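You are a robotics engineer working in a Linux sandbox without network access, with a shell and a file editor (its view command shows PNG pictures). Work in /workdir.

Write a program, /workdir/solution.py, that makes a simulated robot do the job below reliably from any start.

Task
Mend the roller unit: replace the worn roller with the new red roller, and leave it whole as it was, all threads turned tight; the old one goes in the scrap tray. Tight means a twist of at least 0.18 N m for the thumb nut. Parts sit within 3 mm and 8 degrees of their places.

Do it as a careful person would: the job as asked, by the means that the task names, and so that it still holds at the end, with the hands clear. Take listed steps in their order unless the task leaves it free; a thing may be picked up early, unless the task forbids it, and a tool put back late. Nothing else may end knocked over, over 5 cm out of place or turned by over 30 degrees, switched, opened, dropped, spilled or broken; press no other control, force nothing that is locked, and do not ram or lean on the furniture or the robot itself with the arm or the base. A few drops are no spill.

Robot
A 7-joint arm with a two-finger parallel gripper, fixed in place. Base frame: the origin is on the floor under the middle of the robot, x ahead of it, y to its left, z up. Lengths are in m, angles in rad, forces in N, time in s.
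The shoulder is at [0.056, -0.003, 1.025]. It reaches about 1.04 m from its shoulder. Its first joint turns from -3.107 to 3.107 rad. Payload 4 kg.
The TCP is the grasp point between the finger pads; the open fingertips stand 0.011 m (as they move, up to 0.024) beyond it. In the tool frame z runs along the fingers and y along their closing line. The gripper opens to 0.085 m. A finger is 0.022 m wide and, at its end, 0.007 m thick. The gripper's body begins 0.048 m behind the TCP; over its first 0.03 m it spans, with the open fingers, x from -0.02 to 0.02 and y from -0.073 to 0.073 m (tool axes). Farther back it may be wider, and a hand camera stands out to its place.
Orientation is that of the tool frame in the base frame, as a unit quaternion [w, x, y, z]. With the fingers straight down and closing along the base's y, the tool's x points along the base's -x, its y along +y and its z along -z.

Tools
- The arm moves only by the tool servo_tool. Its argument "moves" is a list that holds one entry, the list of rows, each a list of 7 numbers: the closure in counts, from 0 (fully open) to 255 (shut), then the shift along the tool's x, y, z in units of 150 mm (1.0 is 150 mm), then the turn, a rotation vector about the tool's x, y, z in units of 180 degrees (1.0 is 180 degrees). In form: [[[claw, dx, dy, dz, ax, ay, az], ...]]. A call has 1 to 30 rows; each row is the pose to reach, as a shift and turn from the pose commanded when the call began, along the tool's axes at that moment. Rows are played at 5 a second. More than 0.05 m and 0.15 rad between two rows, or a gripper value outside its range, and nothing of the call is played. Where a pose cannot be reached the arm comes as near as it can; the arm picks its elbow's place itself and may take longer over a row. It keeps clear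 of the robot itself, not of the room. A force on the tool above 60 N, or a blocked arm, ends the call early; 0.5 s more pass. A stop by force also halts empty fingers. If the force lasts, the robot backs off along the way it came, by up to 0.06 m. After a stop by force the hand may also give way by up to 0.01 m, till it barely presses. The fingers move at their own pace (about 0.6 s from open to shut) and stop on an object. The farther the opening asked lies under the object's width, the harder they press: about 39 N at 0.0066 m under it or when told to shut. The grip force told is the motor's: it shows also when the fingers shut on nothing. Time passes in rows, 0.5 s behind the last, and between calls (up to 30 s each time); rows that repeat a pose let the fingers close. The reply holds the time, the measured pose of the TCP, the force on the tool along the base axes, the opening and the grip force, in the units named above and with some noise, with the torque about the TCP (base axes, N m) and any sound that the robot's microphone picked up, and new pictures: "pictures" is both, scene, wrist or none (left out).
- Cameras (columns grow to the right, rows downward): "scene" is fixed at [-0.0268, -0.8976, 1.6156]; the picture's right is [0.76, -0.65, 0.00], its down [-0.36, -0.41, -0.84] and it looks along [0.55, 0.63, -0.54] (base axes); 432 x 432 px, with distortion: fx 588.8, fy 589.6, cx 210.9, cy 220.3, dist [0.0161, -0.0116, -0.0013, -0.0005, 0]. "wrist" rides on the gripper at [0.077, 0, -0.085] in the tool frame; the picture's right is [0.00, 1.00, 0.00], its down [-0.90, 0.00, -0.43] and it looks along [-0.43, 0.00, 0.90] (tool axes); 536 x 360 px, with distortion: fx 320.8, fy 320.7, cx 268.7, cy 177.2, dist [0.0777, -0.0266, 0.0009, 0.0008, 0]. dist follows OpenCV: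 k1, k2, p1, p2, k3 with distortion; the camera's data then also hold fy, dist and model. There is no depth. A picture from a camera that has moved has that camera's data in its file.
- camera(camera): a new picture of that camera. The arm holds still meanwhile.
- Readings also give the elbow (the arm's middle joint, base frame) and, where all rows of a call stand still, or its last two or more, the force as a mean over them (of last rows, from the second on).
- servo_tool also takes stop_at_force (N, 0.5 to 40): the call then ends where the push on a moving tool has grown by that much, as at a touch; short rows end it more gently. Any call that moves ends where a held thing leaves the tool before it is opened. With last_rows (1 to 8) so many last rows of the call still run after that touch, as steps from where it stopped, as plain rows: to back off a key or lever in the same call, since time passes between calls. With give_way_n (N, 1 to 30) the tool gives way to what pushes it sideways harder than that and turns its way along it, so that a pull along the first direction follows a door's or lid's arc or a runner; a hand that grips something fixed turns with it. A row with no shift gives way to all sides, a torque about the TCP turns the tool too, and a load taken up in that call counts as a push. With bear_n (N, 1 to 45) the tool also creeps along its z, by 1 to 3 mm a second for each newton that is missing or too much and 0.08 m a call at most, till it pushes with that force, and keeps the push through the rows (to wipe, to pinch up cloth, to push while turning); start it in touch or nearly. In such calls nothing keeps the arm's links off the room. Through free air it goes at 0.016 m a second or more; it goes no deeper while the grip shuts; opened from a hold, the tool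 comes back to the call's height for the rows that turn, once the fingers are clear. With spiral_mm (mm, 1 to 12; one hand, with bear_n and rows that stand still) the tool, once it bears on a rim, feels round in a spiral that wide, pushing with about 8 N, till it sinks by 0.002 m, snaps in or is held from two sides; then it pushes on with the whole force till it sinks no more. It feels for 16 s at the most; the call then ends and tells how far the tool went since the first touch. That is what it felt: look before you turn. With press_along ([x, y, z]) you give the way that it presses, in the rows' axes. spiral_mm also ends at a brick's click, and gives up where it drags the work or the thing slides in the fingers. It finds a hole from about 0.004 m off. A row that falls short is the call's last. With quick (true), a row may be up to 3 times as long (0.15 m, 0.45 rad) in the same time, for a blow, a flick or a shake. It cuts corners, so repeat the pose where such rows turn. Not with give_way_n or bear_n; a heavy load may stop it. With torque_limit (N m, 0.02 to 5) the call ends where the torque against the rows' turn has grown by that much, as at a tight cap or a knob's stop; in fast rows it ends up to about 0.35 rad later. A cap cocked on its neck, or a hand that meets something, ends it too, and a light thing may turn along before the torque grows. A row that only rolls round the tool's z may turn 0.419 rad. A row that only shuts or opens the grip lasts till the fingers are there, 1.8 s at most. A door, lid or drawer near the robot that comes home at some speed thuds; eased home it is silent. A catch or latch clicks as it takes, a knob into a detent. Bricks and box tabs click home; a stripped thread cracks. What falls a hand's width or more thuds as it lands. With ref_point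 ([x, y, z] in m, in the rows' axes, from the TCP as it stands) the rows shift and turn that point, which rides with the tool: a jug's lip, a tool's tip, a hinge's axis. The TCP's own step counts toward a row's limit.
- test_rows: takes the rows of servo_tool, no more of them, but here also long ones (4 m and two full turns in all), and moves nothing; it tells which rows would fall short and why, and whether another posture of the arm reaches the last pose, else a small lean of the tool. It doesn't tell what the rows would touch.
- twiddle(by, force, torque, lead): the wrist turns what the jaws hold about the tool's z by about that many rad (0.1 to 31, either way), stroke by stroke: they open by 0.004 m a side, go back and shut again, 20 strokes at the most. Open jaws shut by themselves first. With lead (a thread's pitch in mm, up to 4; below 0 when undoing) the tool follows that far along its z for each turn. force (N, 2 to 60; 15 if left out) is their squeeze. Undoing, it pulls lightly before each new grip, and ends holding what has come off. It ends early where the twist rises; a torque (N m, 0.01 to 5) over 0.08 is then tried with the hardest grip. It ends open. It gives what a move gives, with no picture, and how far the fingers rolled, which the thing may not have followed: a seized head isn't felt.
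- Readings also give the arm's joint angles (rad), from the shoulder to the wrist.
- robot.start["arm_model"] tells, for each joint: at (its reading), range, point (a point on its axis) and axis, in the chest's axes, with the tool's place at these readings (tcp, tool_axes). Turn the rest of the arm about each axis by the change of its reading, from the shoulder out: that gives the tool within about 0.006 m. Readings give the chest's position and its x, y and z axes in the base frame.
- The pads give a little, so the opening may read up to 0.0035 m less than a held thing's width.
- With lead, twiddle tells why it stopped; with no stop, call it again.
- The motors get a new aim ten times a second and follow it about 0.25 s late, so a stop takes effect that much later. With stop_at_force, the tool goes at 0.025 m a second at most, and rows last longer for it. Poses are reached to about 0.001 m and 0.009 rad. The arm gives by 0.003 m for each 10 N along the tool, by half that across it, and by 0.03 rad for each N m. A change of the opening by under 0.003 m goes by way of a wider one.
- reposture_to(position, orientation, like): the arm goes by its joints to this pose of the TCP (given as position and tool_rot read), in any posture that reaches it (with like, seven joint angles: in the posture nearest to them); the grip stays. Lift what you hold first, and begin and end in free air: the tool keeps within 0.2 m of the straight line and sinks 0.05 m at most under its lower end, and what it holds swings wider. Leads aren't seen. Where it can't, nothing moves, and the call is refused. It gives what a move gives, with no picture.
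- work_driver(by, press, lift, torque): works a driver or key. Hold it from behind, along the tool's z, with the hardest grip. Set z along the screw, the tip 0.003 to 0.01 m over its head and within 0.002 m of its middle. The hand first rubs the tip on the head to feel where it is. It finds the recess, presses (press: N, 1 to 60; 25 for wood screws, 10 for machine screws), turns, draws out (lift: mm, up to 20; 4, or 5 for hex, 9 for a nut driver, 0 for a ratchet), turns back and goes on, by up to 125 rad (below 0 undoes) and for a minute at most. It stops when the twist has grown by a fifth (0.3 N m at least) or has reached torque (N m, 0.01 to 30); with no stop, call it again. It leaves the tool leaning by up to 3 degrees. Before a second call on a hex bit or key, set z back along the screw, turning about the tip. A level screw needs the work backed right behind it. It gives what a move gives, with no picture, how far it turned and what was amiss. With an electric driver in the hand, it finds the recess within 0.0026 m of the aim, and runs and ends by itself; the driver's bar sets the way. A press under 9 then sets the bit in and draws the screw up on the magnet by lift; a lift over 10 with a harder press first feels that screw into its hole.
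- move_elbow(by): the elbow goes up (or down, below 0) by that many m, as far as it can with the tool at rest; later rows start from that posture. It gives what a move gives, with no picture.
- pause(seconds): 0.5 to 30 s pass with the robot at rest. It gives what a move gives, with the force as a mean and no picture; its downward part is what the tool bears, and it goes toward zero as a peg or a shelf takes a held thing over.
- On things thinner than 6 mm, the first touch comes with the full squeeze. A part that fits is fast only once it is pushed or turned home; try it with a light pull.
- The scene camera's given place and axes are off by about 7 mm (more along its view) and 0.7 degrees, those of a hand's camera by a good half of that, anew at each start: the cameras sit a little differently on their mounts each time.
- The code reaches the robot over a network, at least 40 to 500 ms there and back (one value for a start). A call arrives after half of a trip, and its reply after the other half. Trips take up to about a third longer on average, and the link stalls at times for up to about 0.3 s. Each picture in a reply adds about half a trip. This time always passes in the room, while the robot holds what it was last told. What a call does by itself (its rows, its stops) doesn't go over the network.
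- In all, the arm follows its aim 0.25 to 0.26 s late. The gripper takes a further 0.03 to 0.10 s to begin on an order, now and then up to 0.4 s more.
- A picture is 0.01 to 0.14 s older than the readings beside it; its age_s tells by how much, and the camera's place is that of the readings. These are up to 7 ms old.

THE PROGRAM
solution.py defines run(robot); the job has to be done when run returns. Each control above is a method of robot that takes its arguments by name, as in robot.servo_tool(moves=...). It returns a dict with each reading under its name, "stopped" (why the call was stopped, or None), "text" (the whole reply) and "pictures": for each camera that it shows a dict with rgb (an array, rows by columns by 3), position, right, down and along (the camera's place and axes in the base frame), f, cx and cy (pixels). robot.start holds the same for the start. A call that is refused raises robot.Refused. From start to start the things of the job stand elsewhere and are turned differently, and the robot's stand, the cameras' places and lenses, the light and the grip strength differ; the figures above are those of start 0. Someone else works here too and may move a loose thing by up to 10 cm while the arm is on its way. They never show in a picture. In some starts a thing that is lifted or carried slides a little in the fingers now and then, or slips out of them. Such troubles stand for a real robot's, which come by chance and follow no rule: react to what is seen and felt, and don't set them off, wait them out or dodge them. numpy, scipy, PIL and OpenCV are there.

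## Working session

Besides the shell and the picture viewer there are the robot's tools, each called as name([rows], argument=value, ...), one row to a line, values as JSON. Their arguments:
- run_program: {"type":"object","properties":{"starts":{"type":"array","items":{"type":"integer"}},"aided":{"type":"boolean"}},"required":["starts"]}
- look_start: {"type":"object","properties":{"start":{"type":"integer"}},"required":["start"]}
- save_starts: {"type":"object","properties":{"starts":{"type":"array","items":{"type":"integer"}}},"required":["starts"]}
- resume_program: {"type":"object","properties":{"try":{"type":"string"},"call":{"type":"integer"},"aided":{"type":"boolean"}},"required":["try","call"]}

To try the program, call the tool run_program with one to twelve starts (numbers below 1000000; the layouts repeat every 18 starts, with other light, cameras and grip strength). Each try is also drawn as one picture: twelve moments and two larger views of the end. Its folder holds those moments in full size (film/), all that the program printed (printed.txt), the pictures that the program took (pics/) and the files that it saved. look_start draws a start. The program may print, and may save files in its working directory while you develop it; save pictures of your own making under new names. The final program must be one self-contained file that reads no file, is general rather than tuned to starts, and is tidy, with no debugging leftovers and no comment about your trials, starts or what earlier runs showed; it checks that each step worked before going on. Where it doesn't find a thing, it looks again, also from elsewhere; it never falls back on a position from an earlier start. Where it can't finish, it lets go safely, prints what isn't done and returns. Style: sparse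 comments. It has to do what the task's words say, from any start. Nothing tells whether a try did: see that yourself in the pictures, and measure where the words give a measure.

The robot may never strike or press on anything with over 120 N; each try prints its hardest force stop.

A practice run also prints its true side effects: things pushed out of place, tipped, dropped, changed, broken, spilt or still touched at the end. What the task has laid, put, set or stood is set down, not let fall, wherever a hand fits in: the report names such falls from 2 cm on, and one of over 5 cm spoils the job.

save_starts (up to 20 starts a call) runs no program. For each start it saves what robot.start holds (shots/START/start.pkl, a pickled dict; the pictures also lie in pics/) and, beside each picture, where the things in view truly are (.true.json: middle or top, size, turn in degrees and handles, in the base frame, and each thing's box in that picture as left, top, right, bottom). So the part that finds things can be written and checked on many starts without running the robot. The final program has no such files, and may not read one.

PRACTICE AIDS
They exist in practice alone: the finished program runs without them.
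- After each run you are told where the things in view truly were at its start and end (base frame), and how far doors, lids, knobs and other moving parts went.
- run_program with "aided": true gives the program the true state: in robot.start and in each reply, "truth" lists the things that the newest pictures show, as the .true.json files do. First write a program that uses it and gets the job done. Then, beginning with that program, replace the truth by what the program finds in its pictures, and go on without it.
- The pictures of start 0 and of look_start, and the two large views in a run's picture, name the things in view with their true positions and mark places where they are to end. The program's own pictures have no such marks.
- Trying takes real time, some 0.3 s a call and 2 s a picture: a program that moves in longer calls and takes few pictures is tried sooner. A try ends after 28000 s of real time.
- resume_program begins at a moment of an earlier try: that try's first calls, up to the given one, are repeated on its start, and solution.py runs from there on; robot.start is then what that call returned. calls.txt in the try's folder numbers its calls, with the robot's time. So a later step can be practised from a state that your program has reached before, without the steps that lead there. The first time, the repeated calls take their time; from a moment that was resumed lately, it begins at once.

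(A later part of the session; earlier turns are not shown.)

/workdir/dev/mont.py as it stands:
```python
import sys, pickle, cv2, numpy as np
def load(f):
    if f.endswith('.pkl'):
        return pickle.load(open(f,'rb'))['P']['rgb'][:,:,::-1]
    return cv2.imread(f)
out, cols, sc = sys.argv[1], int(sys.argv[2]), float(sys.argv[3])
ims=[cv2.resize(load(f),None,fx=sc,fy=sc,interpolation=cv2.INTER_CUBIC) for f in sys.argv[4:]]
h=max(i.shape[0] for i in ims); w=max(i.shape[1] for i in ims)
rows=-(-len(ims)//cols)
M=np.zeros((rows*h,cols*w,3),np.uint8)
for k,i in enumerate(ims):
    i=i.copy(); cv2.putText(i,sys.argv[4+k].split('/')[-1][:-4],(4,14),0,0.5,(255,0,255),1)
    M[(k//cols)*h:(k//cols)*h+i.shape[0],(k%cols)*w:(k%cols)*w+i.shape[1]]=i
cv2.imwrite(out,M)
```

run_program(starts=[0,1,2,3,5,10,11,14], aided=true)

```text
start 0: the program ran to its end; ended at 154 s after 78 calls; force stops 0; side effects: unit nut0 is still touched; picture: runs/005_start0/film.png
truly, at the start (base frame, m): red roller middle [0.772, -0.369, 0.765], turned 7.0 degrees; knurled roller middle [0.71, -0.15, 0.791], turned -90.0 degrees; guide roller middle [0.71, -0.194, 0.791], turned -90.0 degrees; top plate middle [0.71, -0.15, 0.834], turned -90.0 degrees; finger guard middle [0.71, -0.15, 0.855], turned -90.0 degrees; thumb nut middle [0.71, -0.062, 0.857], turned -90.0 degrees; thumb nut middle [0.71, -0.238, 0.857], turned -90.0 degrees; worn roller middle [0.71, -0.106, 0.791], turned -90.0 degrees; unit scrap top [0.617, 0.114, 0.744], turned -71.0 degrees
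truly, at the end (base frame, m): red roller middle [0.772, -0.369, 0.765], turned 7.0 degrees; knurled roller middle [0.71, -0.15, 0.791], turned -90.0 degrees; guide roller middle [0.71, -0.194, 0.791], turned -90.0 degrees; top plate middle [0.71, -0.15, 0.834], turned -90.0 degrees; finger guard middle [0.71, -0.15, 0.855], turned -90.0 degrees; thumb nut middle [0.711, -0.063, 0.867], turned 8.0 degrees; thumb nut middle [0.71, -0.238, 0.857], turned -90.0 degrees; worn roller middle [0.71, -0.106, 0.791], turned -90.0 degrees; unit scrap top [0.617, 0.114, 0.744], turned -71.0 degrees; scrap tray middle [0.617, 0.114, 0.759], turned -71.0 degrees; roller unit leaflet middle [0.969, -0.122, 0.873], turned -87.0 degrees
ll t 90.2 p [0.71, -0.0619, 0.8806] yaw 5.3067 tilt 0.0036 0.0026 F [2.75, 1.28, -4.98] M [0.0, -0.02, 0.0] gap 0.028 38.7 stop None
back t 97.1 p [0.71, -0.0612, 0.8829] yaw 0.3944 tilt -0.0012 -0.0043 F [-0.3, 0.4, -1.0] M [-0.02, 0.02, 0.01] gap 0.0377 0.1 stop None
[0.227, 1.084, 0.993, 0.866, -0.834, 1.503, -2.281]
[([0.71, -0.062, 0.861], -35.0), ([0.71, -0.238, 0.857], -90.0)]
undo t 103.7 p [0.7099, -0.0616, 0.8813] yaw 5.3139 tilt -0.0009 -0.0018 F [1.6, 1.4, 3.2] M [-0.01, 0.03, 0.03] gap 0.0282 38.6 stop None
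[-0.382, 1.129, -0.977, 0.813, 0.852, 1.496, 1.904]
pull t 105.8 p [0.7099, -0.0616, 0.8813] yaw 5.3067 tilt -0.0009 -0.0018 F [0.9, 0.38, -4.43] M [-0.02, -0.03, 0.03] gap 0.0282 39.0 stop None
back t 112.7 p [0.7096, -0.0621, 0.8817] yaw 0.4007 tilt 0.0008 0.0063 F [-0.3, 0.1, 0.2] M [0.0, 0.0, 0.02] gap 0.0375 0.2 stop None
[0.194, 1.065, 0.888, 0.846, -0.749, 1.484, -2.311]
[([0.71, -0.062, 0.861], -114.0), ([0.71, -0.238, 0.857], -90.0)]
undo t 119.6 p [0.7106, -0.0626, 0.8831] yaw 5.3067 tilt -0.0008 0.0027 F [-0.9, 0.8, 3.0] M [-0.04, 0.1, 0.03] gap 0.027 38.0 stop None
[-0.358, 1.103, -0.876, 0.801, 0.763, 1.477, 1.934]
pull t 121.7 p [0.7106, -0.0625, 0.8831] yaw 5.3004 tilt -0.0026 0.0036 F [0.6, 0.27, -4.55] M [-0.03, 0.02, 0.03] gap 0.027 39.4 stop None
back t 128.0 p [0.7102, -0.0628, 0.8842] yaw 0.3924 tilt 0.0039 -0.0094 F [0.0, -0.8, -0.6] M [0.0, 0.02, -0.01] gap 0.038 0.1 stop None
[0.223, 1.079, 0.991, 0.871, -0.84, 1.497, -2.276]
[([0.71, -0.062, 0.862], 165.0), ([0.71, -0.238, 0.857], -90.0)]
undo t 134.7 p [0.7099, -0.0615, 0.8842] yaw 5.3094 tilt 0.0009 0.0018 F [-1.0, -1.8, 2.2] M [-0.05, -0.03, 0.01] gap 0.0267 38.7 stop None
[-0.38, 1.129, -0.979, 0.805, 0.848, 1.504, 1.906]
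pull t 136.8 p [0.71, -0.0615, 0.8842] yaw 5.3067 tilt 0.0010 0.0062 F [-1.05, -2.33, -2.42] M [-0.08, -0.02, 0.03] gap 0.0267 38.6 stop None
back t 143.6 p [0.7094, -0.0628, 0.8844] yaw 0.3944 tilt -0.0071 -0.0055 F [-0.3, 0.2, -0.2] M [-0.02, 0.0, 0.03] gap 0.0376 0.2 stop None
[0.204, 1.056, 0.901, 0.867, -0.752, 1.47, -2.309]
[([0.71, -0.062, 0.863], 87.0), ([0.71, -0.238, 0.857], -90.0)]
undo t 150.5 p [0.7104, -0.0619, 0.8843] yaw 5.3112 tilt 0.0063 0.0034 F [-2.2, -2.2, 1.3] M [-0.09, 0.07, 0.01] gap 0.0275 39.0 stop None
[-0.353, 1.094, -0.841, 0.798, 0.723, 1.468, 1.957]
pull t 153.4 p [0.7107, -0.0629, 0.8874] yaw 5.3067 tilt -0.0001 -0.0045 F [-0.27, 0.08, 0.09] M [-0.01, 0.02, 0.02] gap 0.0275 38.8 stop None
wall 218.25838088989258

start 1: the program ran to its end; ended at 25 s after 14 calls; force stops 0; side effects: none; picture: runs/005_start1/film.png
truly, at the start (base frame, m): red roller middle [0.456, -0.273, 0.765], turned 166.0 degrees; knurled roller middle [0.66, -0.05, 0.791], turned -90.0 degrees; guide roller middle [0.66, -0.094, 0.791], turned -90.0 degrees; top plate middle [0.66, -0.05, 0.834], turned -90.0 degrees; finger guard middle [0.66, -0.05, 0.855], turned -90.0 degrees; spacer sleeve middle [0.66, -0.138, 0.838], turned -90.0 degrees; thumb nut middle [0.66, 0.038, 0.857], turned -90.0 degrees; thumb nut middle [0.66, -0.138, 0.857], turned -90.0 degrees; worn roller middle [0.66, -0.006, 0.791], turned -90.0 degrees; unit scrap top [0.539, 0.19, 0.744], turned -119.0 degrees
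truly, at the end (base frame, m): red roller middle [0.456, -0.273, 0.765], turned 166.0 degrees; knurled roller middle [0.66, -0.05, 0.791], turned -90.0 degrees; guide roller middle [0.66, -0.094, 0.791], turned -90.0 degrees; top plate middle [0.66, -0.05, 0.834], turned -90.0 degrees; finger guard middle [0.66, -0.05, 0.855], turned -90.0 degrees; spacer sleeve middle [0.66, -0.138, 0.838], turned -90.0 degrees; thumb nut middle [0.66, 0.038, 0.857], turned -90.0 degrees; thumb nut middle [0.66, -0.138, 0.857], turned -90.0 degrees; worn roller middle [0.66, -0.006, 0.791], turned -90.0 degrees; unit scrap top [0.539, 0.19, 0.744], turned -119.0 degrees; roller unit leaflet middle [0.848, -0.005, 0.873], turned -89.0 degrees; scrap tray middle [0.539, 0.19, 0.759], turned -119.0 degrees
wall 1797894863.8001695
rep t 7.6 p [0.5504, -0.0499, 1.0996] yaw 3.1416 tilt 0.0000 0.0020 F [-0.2, -0.3, 0.2] M [-0.02, -0.04, -0.01] gap 0.0852 0.1 stop None
[0.024, 0.44, 0.225, 1.126, -0.096, 1.588, 0.178]
[0.009, 0.745, 0.195, 1.133, -0.14, 1.279, 0.176]
[-0.187, 0.782, -0.147, 1.04, 0.103, 1.316, 1.63]
[0.185, 0.813, 0.541, 1.04, -0.391, 1.386, -1.292]
cal t 24.6 p [0.6615, 0.0352, 0.9063] yaw 1.5736 tilt 0.0000 -0.0028 F [0.3, -0.3, 0.2] M [0.0, 0.02, 0.02] gap 0.0852 0.0 stop None
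wall 28.783586025238037

start 2: the program ran to its end; ended at 23 s after 14 calls; force stops 0; side effects: none; picture: runs/005_start2/film.png
truly, at the start (base frame, m): red roller middle [0.651, -0.205, 0.765], turned 111.0 degrees; knurled roller middle [0.56, -0.05, 0.791], turned -90.0 degrees; guide roller middle [0.56, -0.094, 0.791], turned -90.0 degrees; top plate middle [0.56, -0.05, 0.834], turned -90.0 degrees; finger guard middle [0.56, -0.05, 0.855], turned -90.0 degrees; spacer sleeve middle [0.56, 0.038, 0.838], turned -90.0 degrees; spacer sleeve middle [0.56, -0.138, 0.838], turned -90.0 degrees; thumb nut middle [0.56, 0.038, 0.857], turned -90.0 degrees; thumb nut middle [0.56, -0.138, 0.857], turned -90.0 degrees; worn roller middle [0.56, -0.006, 0.791], turned -90.0 degrees; unit scrap top [0.423, 0.223, 0.744], turned -83.0 degrees; scrap tray middle [0.423, 0.223, 0.759], turned -83.0 degrees
truly, at the end (base frame, m): red roller middle [0.651, -0.205, 0.765], turned 111.0 degrees; knurled roller middle [0.56, -0.05, 0.791], turned -90.0 degrees; guide roller middle [0.56, -0.094, 0.791], turned -90.0 degrees; top plate middle [0.56, -0.05, 0.834], turned -90.0 degrees; finger guard middle [0.56, -0.05, 0.855], turned -90.0 degrees; spacer sleeve middle [0.56, 0.038, 0.838], turned -90.0 degrees; spacer sleeve middle [0.56, -0.138, 0.838], turned -90.0 degrees; thumb nut middle [0.56, 0.038, 0.857], turned -90.0 degrees; thumb nut middle [0.56, -0.138, 0.857], turned -90.0 degrees; worn roller middle [0.56, -0.006, 0.791], turned -90.0 degrees; unit scrap top [0.423, 0.223, 0.744], turned -83.0 degrees; scrap tray middle [0.423, 0.223, 0.759], turned -83.0 degrees; roller unit leaflet middle [0.855, 0.048, 0.873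], turned -103.0 degrees
wall 1797894839.5829058
rep t 7.3 p [0.5503, -0.0499, 1.0998] yaw 3.1396 tilt 0.0020 0.0060 F [-0.2, -1.3, 0.3] M [0.05, -0.01, -0.02] gap 0.0851 0.1 stop None
[0.031, 0.442, 0.236, 1.124, -0.101, 1.592, 0.18]
[0.026, 0.515, 0.206, 1.566, -0.117, 1.068, 0.209]
[-0.257, 0.559, -0.19, 1.457, 0.117, 1.133, 1.62]
[0.319, 0.592, 0.634, 1.491, -0.365, 1.183, -1.197]
cal t 22.8 p [0.5614, 0.0386, 0.9038] yaw 1.5736 tilt -0.0000 0.0028 F [0.0, 1.4, -0.3] M [-0.02, 0.01, 0.01] gap 0.0851 0.2 stop None
wall 29.655126571655273

start 3: the program ran to its end; ended at 22 s after 14 calls; force stops 0; side effects: none; picture: runs/005_start3/film.png
truly, at the start (base frame, m): red roller middle [0.669, -0.258, 0.765], turned 137.0 degrees; knurled roller middle [0.66, -0.05, 0.791], turned -90.0 degrees; guide roller middle [0.66, -0.094, 0.791], turned -90.0 degrees; top plate middle [0.66, -0.05, 0.834], turned -90.0 degrees; finger guard middle [0.66, -0.05, 0.855], turned -90.0 degrees; thumb nut middle [0.66, 0.038, 0.857], turned -90.0 degrees; thumb nut middle [0.66, -0.138, 0.857], turned -90.0 degrees; worn roller middle [0.66, -0.006, 0.791], turned -90.0 degrees; unit scrap top [0.627, 0.278, 0.744], turned -81.0 degrees; scrap tray middle [0.627, 0.278, 0.759], turned -81.0 degrees
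truly, at the end (base frame, m): red roller middle [0.669, -0.258, 0.765], turned 137.0 degrees; knurled roller middle [0.66, -0.05, 0.791], turned -90.0 degrees; guide roller middle [0.66, -0.094, 0.791], turned -90.0 degrees; top plate middle [0.66, -0.05, 0.834], turned -90.0 degrees; finger guard middle [0.66, -0.05, 0.855], turned -90.0 degrees; thumb nut middle [0.66, 0.038, 0.857], turned -90.0 degrees; thumb nut middle [0.66, -0.138, 0.857], turned -90.0 degrees; worn roller middle [0.66, -0.006, 0.791], turned -90.0 degrees; unit scrap top [0.627, 0.278, 0.744], turned -81.0 degrees; scrap tray middle [0.627, 0.278, 0.759], turned -81.0 degrees; roller unit leaflet middle [0.933, -0.12, 0.873], turned -77.0 degrees
wall 1797894864.9363422
rep t 7.5 p [0.5497, -0.0496, 1.0999] yaw 3.1456 tilt 0.0040 0.0020 F [0.8, 1.0, 0.1] M [-0.03, 0.0, 0.04] gap 0.0851 0.2 stop None
[0.014, 0.438, 0.206, 1.126, -0.091, 1.588, 0.176]
[0.014, 0.745, 0.213, 1.14, -0.15, 1.274, 0.185]
[-0.19, 0.785, -0.164, 1.031, 0.12, 1.325, 1.616]
[0.192, 0.812, 0.555, 1.051, -0.4, 1.379, -1.276]
cal t 22.0 p [0.6604, 0.0385, 0.9051] yaw 1.5722 tilt -0.0014 -0.0042 F [1.2, 0.2, 0.1] M [0.0, 0.01, 0.03] gap 0.0851 0.0 stop None
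wall 26.625557899475098

start 5: the program ran to its end; ended at 24 s after 14 calls; force stops 0; side effects: none; picture: runs/005_start5/film.png
truly, at the start (base frame, m): red roller middle [0.639, -0.355, 0.765], turned 155.0 degrees; knurled roller middle [0.56, -0.2, 0.791], turned -90.0 degrees; guide roller middle [0.56, -0.244, 0.791], turned -90.0 degrees; top plate middle [0.56, -0.2, 0.834], turned -90.0 degrees; finger guard middle [0.56, -0.2, 0.855], turned -90.0 degrees; thumb nut middle [0.56, -0.112, 0.857], turned -90.0 degrees; thumb nut middle [0.56, -0.288, 0.857], turned -90.0 degrees; worn roller middle [0.56, -0.156, 0.791], turned -90.0 degrees; unit scrap top [0.436, 0.008, 0.744], turned -87.0 degrees; scrap tray middle [0.436, 0.008, 0.759], turned -87.0 degrees
truly, at the end (base frame, m): red roller middle [0.639, -0.355, 0.765], turned 155.0 degrees; knurled roller middle [0.56, -0.2, 0.791], turned -90.0 degrees; guide roller middle [0.56, -0.244, 0.791], turned -90.0 degrees; top plate middle [0.56, -0.2, 0.834], turned -90.0 degrees; finger guard middle [0.56, -0.2, 0.855], turned -90.0 degrees; thumb nut middle [0.56, -0.112, 0.857], turned -90.0 degrees; thumb nut middle [0.56, -0.288, 0.857], turned -90.0 degrees; worn roller middle [0.56, -0.156, 0.791], turned -90.0 degrees; unit scrap top [0.436, 0.008, 0.744], turned -87.0 degrees; scrap tray middle [0.436, 0.008, 0.759], turned -87.0 degrees; roller unit leaflet middle [0.851, -0.137, 0.873], turned -97.0 degrees
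wall 1797894865.2168388
rep t 8.7 p [0.55, -0.0499, 1.1] yaw 3.1416 tilt 0.0000 0.0000 F [0.0, -1.4, -0.6] M [-0.02, 0.0, -0.03] gap 0.0853 0.0 stop None
[0.021, 0.436, 0.215, 1.127, -0.089, 1.587, 0.175]
[-0.265, 0.595, 0.22, 1.429, -0.134, 1.133, 0.506]
[-0.496, 0.654, -0.15, 1.276, 0.099, 1.216, 1.911]
[0.003, 0.658, 0.63, 1.374, -0.391, 1.236, -0.916]
cal t 23.7 p [0.5628, -0.1124, 0.9051] yaw 1.5708 tilt 0.0028 -0.0000 F [-1.0, 0.4, -0.8] M [0.01, -0.01, 0.01] gap 0.0853 0.1 stop None
wall 27.581135988235474

start 10: the program ran to its end; ended at 23 s after 14 calls; force stops 0; side effects: none; picture: runs/005_start10/film.png
truly, at the start (base frame, m): red roller middle [0.77, 0.051, 0.765], turned -84.0 degrees; knurled roller middle [0.71, 0.0, 0.791], turned -90.0 degrees; guide roller middle [0.71, -0.044, 0.791], turned -90.0 degrees; top plate middle [0.71, 0.0, 0.834], turned -90.0 degrees; finger guard middle [0.71, 0.0, 0.855], turned -90.0 degrees; spacer sleeve middle [0.71, 0.088, 0.838], turned -90.0 degrees; spacer sleeve middle [0.71, -0.088, 0.838], turned -90.0 degrees; thumb nut middle [0.71, 0.088, 0.857], turned -90.0 degrees; thumb nut middle [0.71, -0.088, 0.857], turned -90.0 degrees; worn roller middle [0.71, 0.044, 0.791], turned -90.0 degrees; unit scrap top [0.62, 0.264, 0.744], turned -127.0 degrees
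truly, at the end (base frame, m): red roller middle [0.77, 0.051, 0.765], turned -84.0 degrees; knurled roller middle [0.71, 0.0, 0.791], turned -90.0 degrees; guide roller middle [0.71, -0.044, 0.791], turned -90.0 degrees; top plate middle [0.71, 0.0, 0.834], turned -90.0 degrees; finger guard middle [0.71, 0.0, 0.855], turned -90.0 degrees; spacer sleeve middle [0.71, 0.088, 0.838], turned -90.0 degrees; thumb nut middle [0.71, 0.088, 0.857], turned -90.0 degrees; thumb nut middle [0.71, -0.088, 0.857], turned -90.0 degrees; worn roller middle [0.71, 0.044, 0.791], turned -90.0 degrees; unit scrap top [0.62, 0.264, 0.744], turned -127.0 degrees; scrap tray middle [0.62, 0.264, 0.759], turned -127.0 degrees; roller unit leaflet middle [0.976, -0.045, 0.873], turned -76.0 degrees
wall 1797894839.5782118
rep t 8.0 p [0.5499, -0.0497, 1.1] yaw 3.1376 tilt -0.0040 0.0000 F [-0.1, 0.2, 0.2] M [0.0, 0.01, 0.0] gap 0.0851 0.0 stop None
[0.051, 0.438, 0.267, 1.131, -0.11, 1.587, 0.185]
[0.084, 0.871, 0.223, 0.89, -0.178, 1.398, 0.096]
[-0.065, 0.929, -0.098, 0.731, 0.08, 1.48, 1.573]
[0.183, 0.941, 0.466, 0.75, -0.37, 1.506, -1.436]
cal t 22.8 p [0.7105, 0.0863, 0.9062] yaw 1.5680 tilt -0.0014 -0.0014 F [0.5, 0.1, 0.1] M [0.0, 0.02, 0.01] gap 0.0851 0.1 stop None
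wall 28.973028898239136

start 11: the program ran to its end; ended at 30 s after 14 calls; force stops 0; side effects: none; picture: runs/005_start11/film.png
truly, at the start (base frame, m): red roller middle [0.65, -0.098, 0.765], turned 138.0 degrees; knurled roller middle [0.56, -0.15, 0.791], turned -90.0 degrees; guide roller middle [0.56, -0.194, 0.791], turned -90.0 degrees; top plate middle [0.56, -0.15, 0.834], turned -90.0 degrees; finger guard middle [0.56, -0.15, 0.855], turned -90.0 degrees; thumb nut middle [0.56, -0.062, 0.857], turned -90.0 degrees; thumb nut middle [0.56, -0.238, 0.857], turned -90.0 degrees; worn roller middle [0.56, -0.106, 0.791], turned -90.0 degrees; unit scrap top [0.468, 0.118, 0.744], turned -121.0 degrees
truly, at the end (base frame, m): red roller middle [0.65, -0.098, 0.765], turned 138.0 degrees; knurled roller middle [0.56, -0.15, 0.791], turned -90.0 degrees; guide roller middle [0.56, -0.194, 0.791], turned -90.0 degrees; top plate middle [0.56, -0.15, 0.834], turned -90.0 degrees; finger guard middle [0.56, -0.15, 0.855], turned -90.0 degrees; thumb nut middle [0.56, -0.062, 0.857], turned -90.0 degrees; thumb nut middle [0.56, -0.238, 0.857], turned -90.0 degrees; worn roller middle [0.56, -0.106, 0.791], turned -90.0 degrees; unit scrap top [0.468, 0.118, 0.744], turned -121.0 degrees; scrap tray middle [0.468, 0.118, 0.759], turned -121.0 degrees; roller unit leaflet middle [0.846, -0.205, 0.873], turned -101.0 degrees
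wall 1797894862.631826
rep t 8.2 p [0.5502, -0.0496, 1.1004] yaw 3.1416 tilt -0.0060 0.0000 F [0.8, -0.1, -0.2] M [-0.02, 0.02, -0.01] gap 0.0852 0.1 stop None
[0.016, 0.436, 0.201, 1.127, -0.08, 1.585, 0.166]
[-0.168, 0.564, 0.234, 1.484, -0.143, 1.114, 0.429]
[-0.421, 0.609, -0.166, 1.368, 0.103, 1.175, 1.813]
[0.124, 0.627, 0.654, 1.438, -0.396, 1.204, -0.99]
cal t 28.6 p [0.56, -0.0626, 0.9056] yaw 1.5722 tilt -0.0014 0.0071 F [1.2, 0.5, 0.4] M [0.01, -0.01, 0.03] gap 0.0852 0.0 stop None
wall 30.758626461029053

start 14: the program ran to its end; ended at 23 s after 14 calls; force stops 0; side effects: none; picture: runs/005_start14/film.png
truly, at the start (base frame, m): red roller middle [0.743, -0.356, 0.765], turned -101.0 degrees; knurled roller middle [0.66, -0.05, 0.791], turned -90.0 degrees; guide roller middle [0.66, -0.094, 0.791], turned -90.0 degrees; top plate middle [0.66, -0.05, 0.834], turned -90.0 degrees; finger guard middle [0.66, -0.05, 0.855], turned -90.0 degrees; thumb nut middle [0.66, 0.038, 0.857], turned -90.0 degrees; thumb nut middle [0.66, -0.138, 0.857], turned -90.0 degrees; worn roller middle [0.66, -0.006, 0.791], turned -90.0 degrees; unit scrap top [0.759, 0.233, 0.744], turned -72.0 degrees
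truly, at the end (base frame, m): red roller middle [0.743, -0.356, 0.765], turned -101.0 degrees; knurled roller middle [0.66, -0.05, 0.791], turned -90.0 degrees; guide roller middle [0.66, -0.094, 0.791], turned -90.0 degrees; top plate middle [0.66, -0.05, 0.834], turned -90.0 degrees; finger guard middle [0.66, -0.05, 0.855], turned -90.0 degrees; thumb nut middle [0.66, 0.038, 0.857], turned -90.0 degrees; thumb nut middle [0.66, -0.138, 0.857], turned -90.0 degrees; worn roller middle [0.66, -0.006, 0.791], turned -90.0 degrees; unit scrap top [0.759, 0.233, 0.744], turned -72.0 degrees; scrap tray middle [0.759, 0.233, 0.759], turned -72.0 degrees; roller unit leaflet middle [0.902, -0.143, 0.873], turned -92.0 degrees
wall 1797894839.5883515
rep t 7.2 p [0.5498, -0.05, 1.0998] yaw 3.1436 tilt -0.0000 0.0020 F [0.6, -0.2, 0.1] M [0.01, 0.01, 0.03] gap 0.085 0.0 stop None
[0.049, 0.44, 0.267, 1.129, -0.112, 1.588, 0.194]
[0.024, 0.745, 0.232, 1.145, -0.164, 1.271, 0.192]
[-0.183, 0.787, -0.148, 1.023, 0.106, 1.332, 1.628]
[0.199, 0.812, 0.569, 1.054, -0.41, 1.375, -1.274]
cal t 22.6 p [0.6603, 0.0394, 0.9054] yaw 1.5680 tilt -0.0014 0.0099 F [0.0, 0.2, -1.0] M [-0.01, 0.03, 0.03] gap 0.085 0.0 stop None
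wall 28.891815185546875
```

```bash
cd /workdir; ls runs; grep wall runs/*/printed.txt; cat runs/*_start0/printed.txt | cut -c1-180
```

```text
002_start8
003_start8
004_start8
005_start0
005_start1
005_start10
005_start11
005_start14
005_start2
005_start3
005_start5
runs/005_start0/printed.txt:wall 1797894839.587221
runs/005_start0/printed.txt:wall 30.387490272521973
runs/005_start0/printed.txt:wall 218.25838088989258
runs/005_start1/printed.txt:wall 1797894863.8001695
runs/005_start1/printed.txt:wall 28.783586025238037
runs/005_start10/printed.txt:wall 1797894839.5782118
runs/005_start10/printed.txt:wall 28.973028898239136
runs/005_start11/printed.txt:wall 1797894862.631826
runs/005_start11/printed.txt:wall 30.758626461029053
runs/005_start14/printed.txt:wall 1797894839.5883515
runs/005_start14/printed.txt:wall 28.891815185546875
runs/005_start2/printed.txt:wall 1797894839.5829058
runs/005_start2/printed.txt:wall 29.655126571655273
runs/005_start3/printed.txt:wall 1797894864.9363422
runs/005_start3/printed.txt:wall 26.625557899475098
runs/005_start5/printed.txt:wall 1797894865.2168388
runs/005_start5/printed.txt:wall 27.581135988235474
wall 1797894839.587221
rep t 7.5 p [0.5498, -0.0497, 1.1001] yaw 3.1436 tilt -0.0000 0.0040 F [0.0, -0.4, -0.3] M [-0.02, 0.01, 0.01] gap 0.0851 0.1 stop None
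[0.017, 0.438, 0.209, 1.124, -0.087, 1.59, 0.173]
[-0.166, 0.923, 0.192, 0.77, -0.157, 1.456, 0.302]
[-0.288, 1.011, -0.089, 0.569, 0.075, 1.56, 1.81]
[-0.084, 0.983, 0.401, 0.641, -0.326, 1.559, -1.25]
cal t 23.9 p [0.7114, -0.0609, 0.9038] yaw 1.5708 tilt -0.0014 0.0042 F [0.2, 0.6, 0.1] M [0.02, 0.03, 0.02] gap 0.0851 0.1 stop None
wall 30.387490272521973
[0.112, 1.012, 0.599, 0.855, -0.508, 1.391, -2.407]
grip t 31.3 p [0.7101, -0.062, 0.8755] yaw 0.4007 tilt -0.0004 0.0020 F [-0.38, 0.38, 0.06] M [0.0, -0.06, -0.05] gap 0.0269 38.7 stop None
  break t 32.1 p [0.7101, -0.062, 0.8755] yaw 0.4230 tilt -0.0004 0.0020 F [-3.3, 2.2, 1.1] M [-0.11, -0.05, -0.06] gap 0.0269 38.7 stop None
  break t 33.0 p [0.7101, -0.062, 0.8755] yaw 0.4560 tilt -0.0005 0.0019 F [-2.9, 1.4, -0.1] M [-0.03, -0.01, -0.07] gap 0.0269 38.6 stop None
  break t 34.0 p [0.7101, -0.062, 0.8755] yaw 0.4929 tilt -0.0005 0.0019 F [-1.9, 1.2, 0.4] M [-0.04, -0.03, -0.02] gap 0.0269 38.9 stop None
  break t 34.9 p [0.7101, -0.062, 0.8755] yaw 0.5200 tilt -0.0005 0.0019 F [-1.4, 1.7, 0.5] M [-0.04, -0.04, -0.05] gap 0.0269 39.0 stop None
  break t 35.8 p [0.7101, -0.062, 0.8755] yaw 0.5467 tilt -0.0005 0.0019 F [-0.4, 2.8, -0.2] M [-0.05, 0.01, -0.06] gap 0.0269 39.1 stop None
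  break t 36.7 p [0.7101, -0.062, 0.8755] yaw 0.5802 tilt -0.0006 0.0019 F [0.5, 2.6, 0.7] M [-0.07, 0.1, -0.03] gap 0.0269 38.7 stop None
undo t 42.1 p [0.71, -0.062, 0.8761] yaw 5.4839 tilt 0.0018 -0.0008 F [-0.3, 0.3, 0.9] M [0.2, -0.05, 0.01] gap 0.0269 38.7 stop None
[-0.382, 1.133, -0.97, 0.819, 0.848, 1.485, 2.075]
pull t 44.2 p [0.71, -0.062, 0.8761] yaw 5.4802 tilt 0.0000 0.0000 F [0.31, 0.04, -7.52] M [0.09, -0.08, 0.02] gap 0.0269 38.5 stop None
back t 51.2 p [0.7101, -0.0618, 0.8781] yaw 0.3987 tilt 0.0016 0.0024 F [0.8, 0.3, -0.7] M [0.0, 0.03, -0.02] gap 0.0376 0.1 stop None
[0.244, 1.124, 1.1, 0.86, -0.932, 1.543, -2.248]
[([0.71, -0.062, 0.858], -158.0), ([0.71, -0.238, 0.857], -90.0)]
undo t 57.8 p [0.7099, -0.0619, 0.8783] yaw 5.3022 tilt -0.0001 -0.0045 F [-1.4, 1.1, 3.1] M [0.16, -0.06, 0.02] gap 0.0268 38.9 stop None
[-0.387, 1.136, -0.993, 0.822, 0.867, 1.491, 1.885]
pull t 59.9 p [0.7101, -0.062, 0.8783] yaw 5.2977 tilt 0.0064 0.0034 F [-2.45, -0.74, -2.66] M [0.24, -0.28, 0.0] gap 0.0268 38.4 stop None
back t 66.2 p [0.7102, -0.062, 0.8812] yaw 0.3987 tilt -0.0063 0.0008 F [0.0, 0.4, 0.4] M [-0.01, 0.02, -0.02] gap 0.0375 0.0 stop None
[0.234, 1.103, 1.038, 0.857, -0.873, 1.524, -2.265]
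[([0.71, -0.062, 0.859], 123.0), ([0.71, -0.238, 0.857], -90.0)]
undo t 72.9 p [0.7101, -0.0617, 0.8792] yaw 5.3067 tilt -0.0045 0.0001 F [-3.2, 0.6, 5.8] M [0.19, -0.12, -0.02] gap 0.0277 39.1 stop None
[-0.389, 1.148, -1.031, 0.812, 0.906, 1.513, 1.881]
pull t 75.0 p [0.7102, -0.0619, 0.8792] yaw 5.3094 tilt 0.0047 0.0088 F [-1.07, 2.21, -3.07] M [-0.08, 0.17, 0.02] gap 0.0277 39.0 stop None
back t 81.4 p [0.7101, -0.0625, 0.8789] yaw 0.3924 tilt -0.0043 -0.0090 F [0.7, 0.6, 0.7] M [0.01, 0.0, 0.0] gap 0.0384 0.1 stop None
[0.209, 1.063, 0.911, 0.878, -0.768, 1.459, -2.3]
[([0.71, -0.062, 0.86], 44.0), ([0.71, -0.238, 0.857], -90.0)]
undo t 88.1 p [0.71, -0.0619, 0.8806] yaw 5.3067 tilt 0.0009 0.0018 F [1.2, 1.4, -0.5] M [0.04, 0.03, 0.02] gap 0.028 38.9 stop None
[-0.389, 1.143, -1.018, 0.808, 0.885, 1.511, 1.89]
pull t 90.2 p [0.71, -0.0619, 0.8806] yaw 5.3067 tilt 0.0036 0.0026 F [2.75, 1.28, -4.98] M [0.0, -0.02, 0.0] gap 0.028 38.7 stop None
back t 97.1 p [0.71, -0.0612, 0.8829] yaw 0.3944 tilt -0.0012 -0.0043 F [-0.3, 0.4, -1.0] M [-0.02, 0.02, 0.01] gap 0.0377 0.1 stop None
[0.227, 1.084, 0.993, 0.866, -0.834, 1.503, -2.281]
[([0.71, -0.062, 0.861], -35.0), ([0.71, -0.238, 0.857], -90.0)]
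undo t 103.7 p [0.7099, -0.0616, 0.8813] yaw 5.3139 tilt -0.0009 -0.0018 F [1.6, 1.4, 3.2] M [-0.01, 0.03, 0.03] gap 0.0282 38.6 stop None
[-0.382, 1.129, -0.977, 0.813, 0.852, 1.496, 1.904]
pull t 105.8 p [0.7099, -0.0616, 0.8813] yaw 5.3067 tilt -0.0009 -0.0018 F [0.9, 0.38, -4.43] M [-0.02, -0.03, 0.03] gap 0.0282 39.0 stop None
back t 112.7 p [0.7096, -0.0621, 0.8817] yaw 0.4007 tilt 0.0008 0.0063 F [-0.3, 0.1, 0.2] M [0.0, 0.0, 0.02] gap 0.0375 0.2 stop None
[0.194, 1.065, 0.888, 0.846, -0.749, 1.484, -2.311]
[([0.71, -0.062, 0.861], -114.0), ([0.71, -0.238, 0.857], -90.0)]
undo t 119.6 p [0.7106, -0.0626, 0.8831] yaw 5.3067 tilt -0.0008 0.0027 F [-0.9, 0.8, 3.0] M [-0.04, 0.1, 0.03] gap 0.027 38.0 stop None
[-0.358, 1.103, -0.876, 0.801, 0.763, 1.477, 1.934]
pull t 121.7 p [0.7106, -0.0625, 0.8831] yaw 5.3004 tilt -0.0026 0.0036 F [0.6, 0.27, -4.55] M [-0.03, 0.02, 0.03] gap 0.027 39.4 stop None
back t 128.0 p [0.7102, -0.0628, 0.8842] yaw 0.3924 tilt 0.0039 -0.0094 F [0.0, -0.8, -0.6] M [0.0, 0.02, -0.01] gap 0.038 0.1 stop None
[0.223, 1.079, 0.991, 0.871, -0.84, 1.497, -2.276]
[([0.71, -0.062, 0.862], 165.0), ([0.71, -0.238, 0.857], -90.0)]
undo t 134.7 p [0.7099, -0.0615, 0.8842] yaw 5.3094 tilt 0.0009 0.0018 F [-1.0, -1.8, 2.2] M [-0.05, -0.03, 0.01] gap 0.0267 38.7 stop None
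[-0.38, 1.129, -0.979, 0.805, 0.848, 1.504, 1.906]
pull t 136.8 p [0.71, -0.0615, 0.8842] yaw 5.3067 tilt 0.0010 0.0062 F [-1.05, -2.33, -2.42] M [-0.08, -0.02, 0.03] gap 0.0267 38.6 stop None
back t 143.6 p [0.7094, -0.0628, 0.8844] yaw 0.3944 tilt -0.0071 -0.0055 F [-0.3, 0.2, -0.2] M [-0.02, 0.0, 0.03] gap 0.0376 0.2 stop None
[0.204, 1.056, 0.901, 0.867, -0.752, 1.47, -2.309]
[([0.71, -0.062, 0.863], 87.0), ([0.71, -0.238, 0.857], -90.0)]
undo t 150.5 p [0.7104, -0.0619, 0.8843] yaw 5.3112 tilt 0.0063 0.0034 F [-2.2, -2.2, 1.3] M [-0.09, 0.07, 0.01] gap 0.0275 39.0 stop None
[-0.353, 1.094, -0.841, 0.798, 0.723, 1.468, 1.957]
pull t 153.4 p [0.7107, -0.0629, 0.8874] yaw 5.3067 tilt -0.0001 -0.0045 F [-0.27, 0.08, 0.09] M [-0.01, 0.02, 0.02] gap 0.0275 38.8 stop None
wall 218.25838088989258
```

```bash
cd /workdir; ls dev runs; python3 dev/mont.py /tmp/b.png 3 1.1 runs/005_start{0,2,10}/over0.pkl runs/005_start{1,11,14}/cal0.pkl runs/005_start3/cal{1,2,3}.pkl runs/005_start5/cal{0,3,4}.pkl
```

```text
dev:
base.py
e1.py
e2.py
e3.py
e4.py
mont.py

runs:
002_start8
003_start8
004_start8
005_start0
005_start1
005_start10
005_start11
005_start14
005_start2
005_start3
005_start5
```

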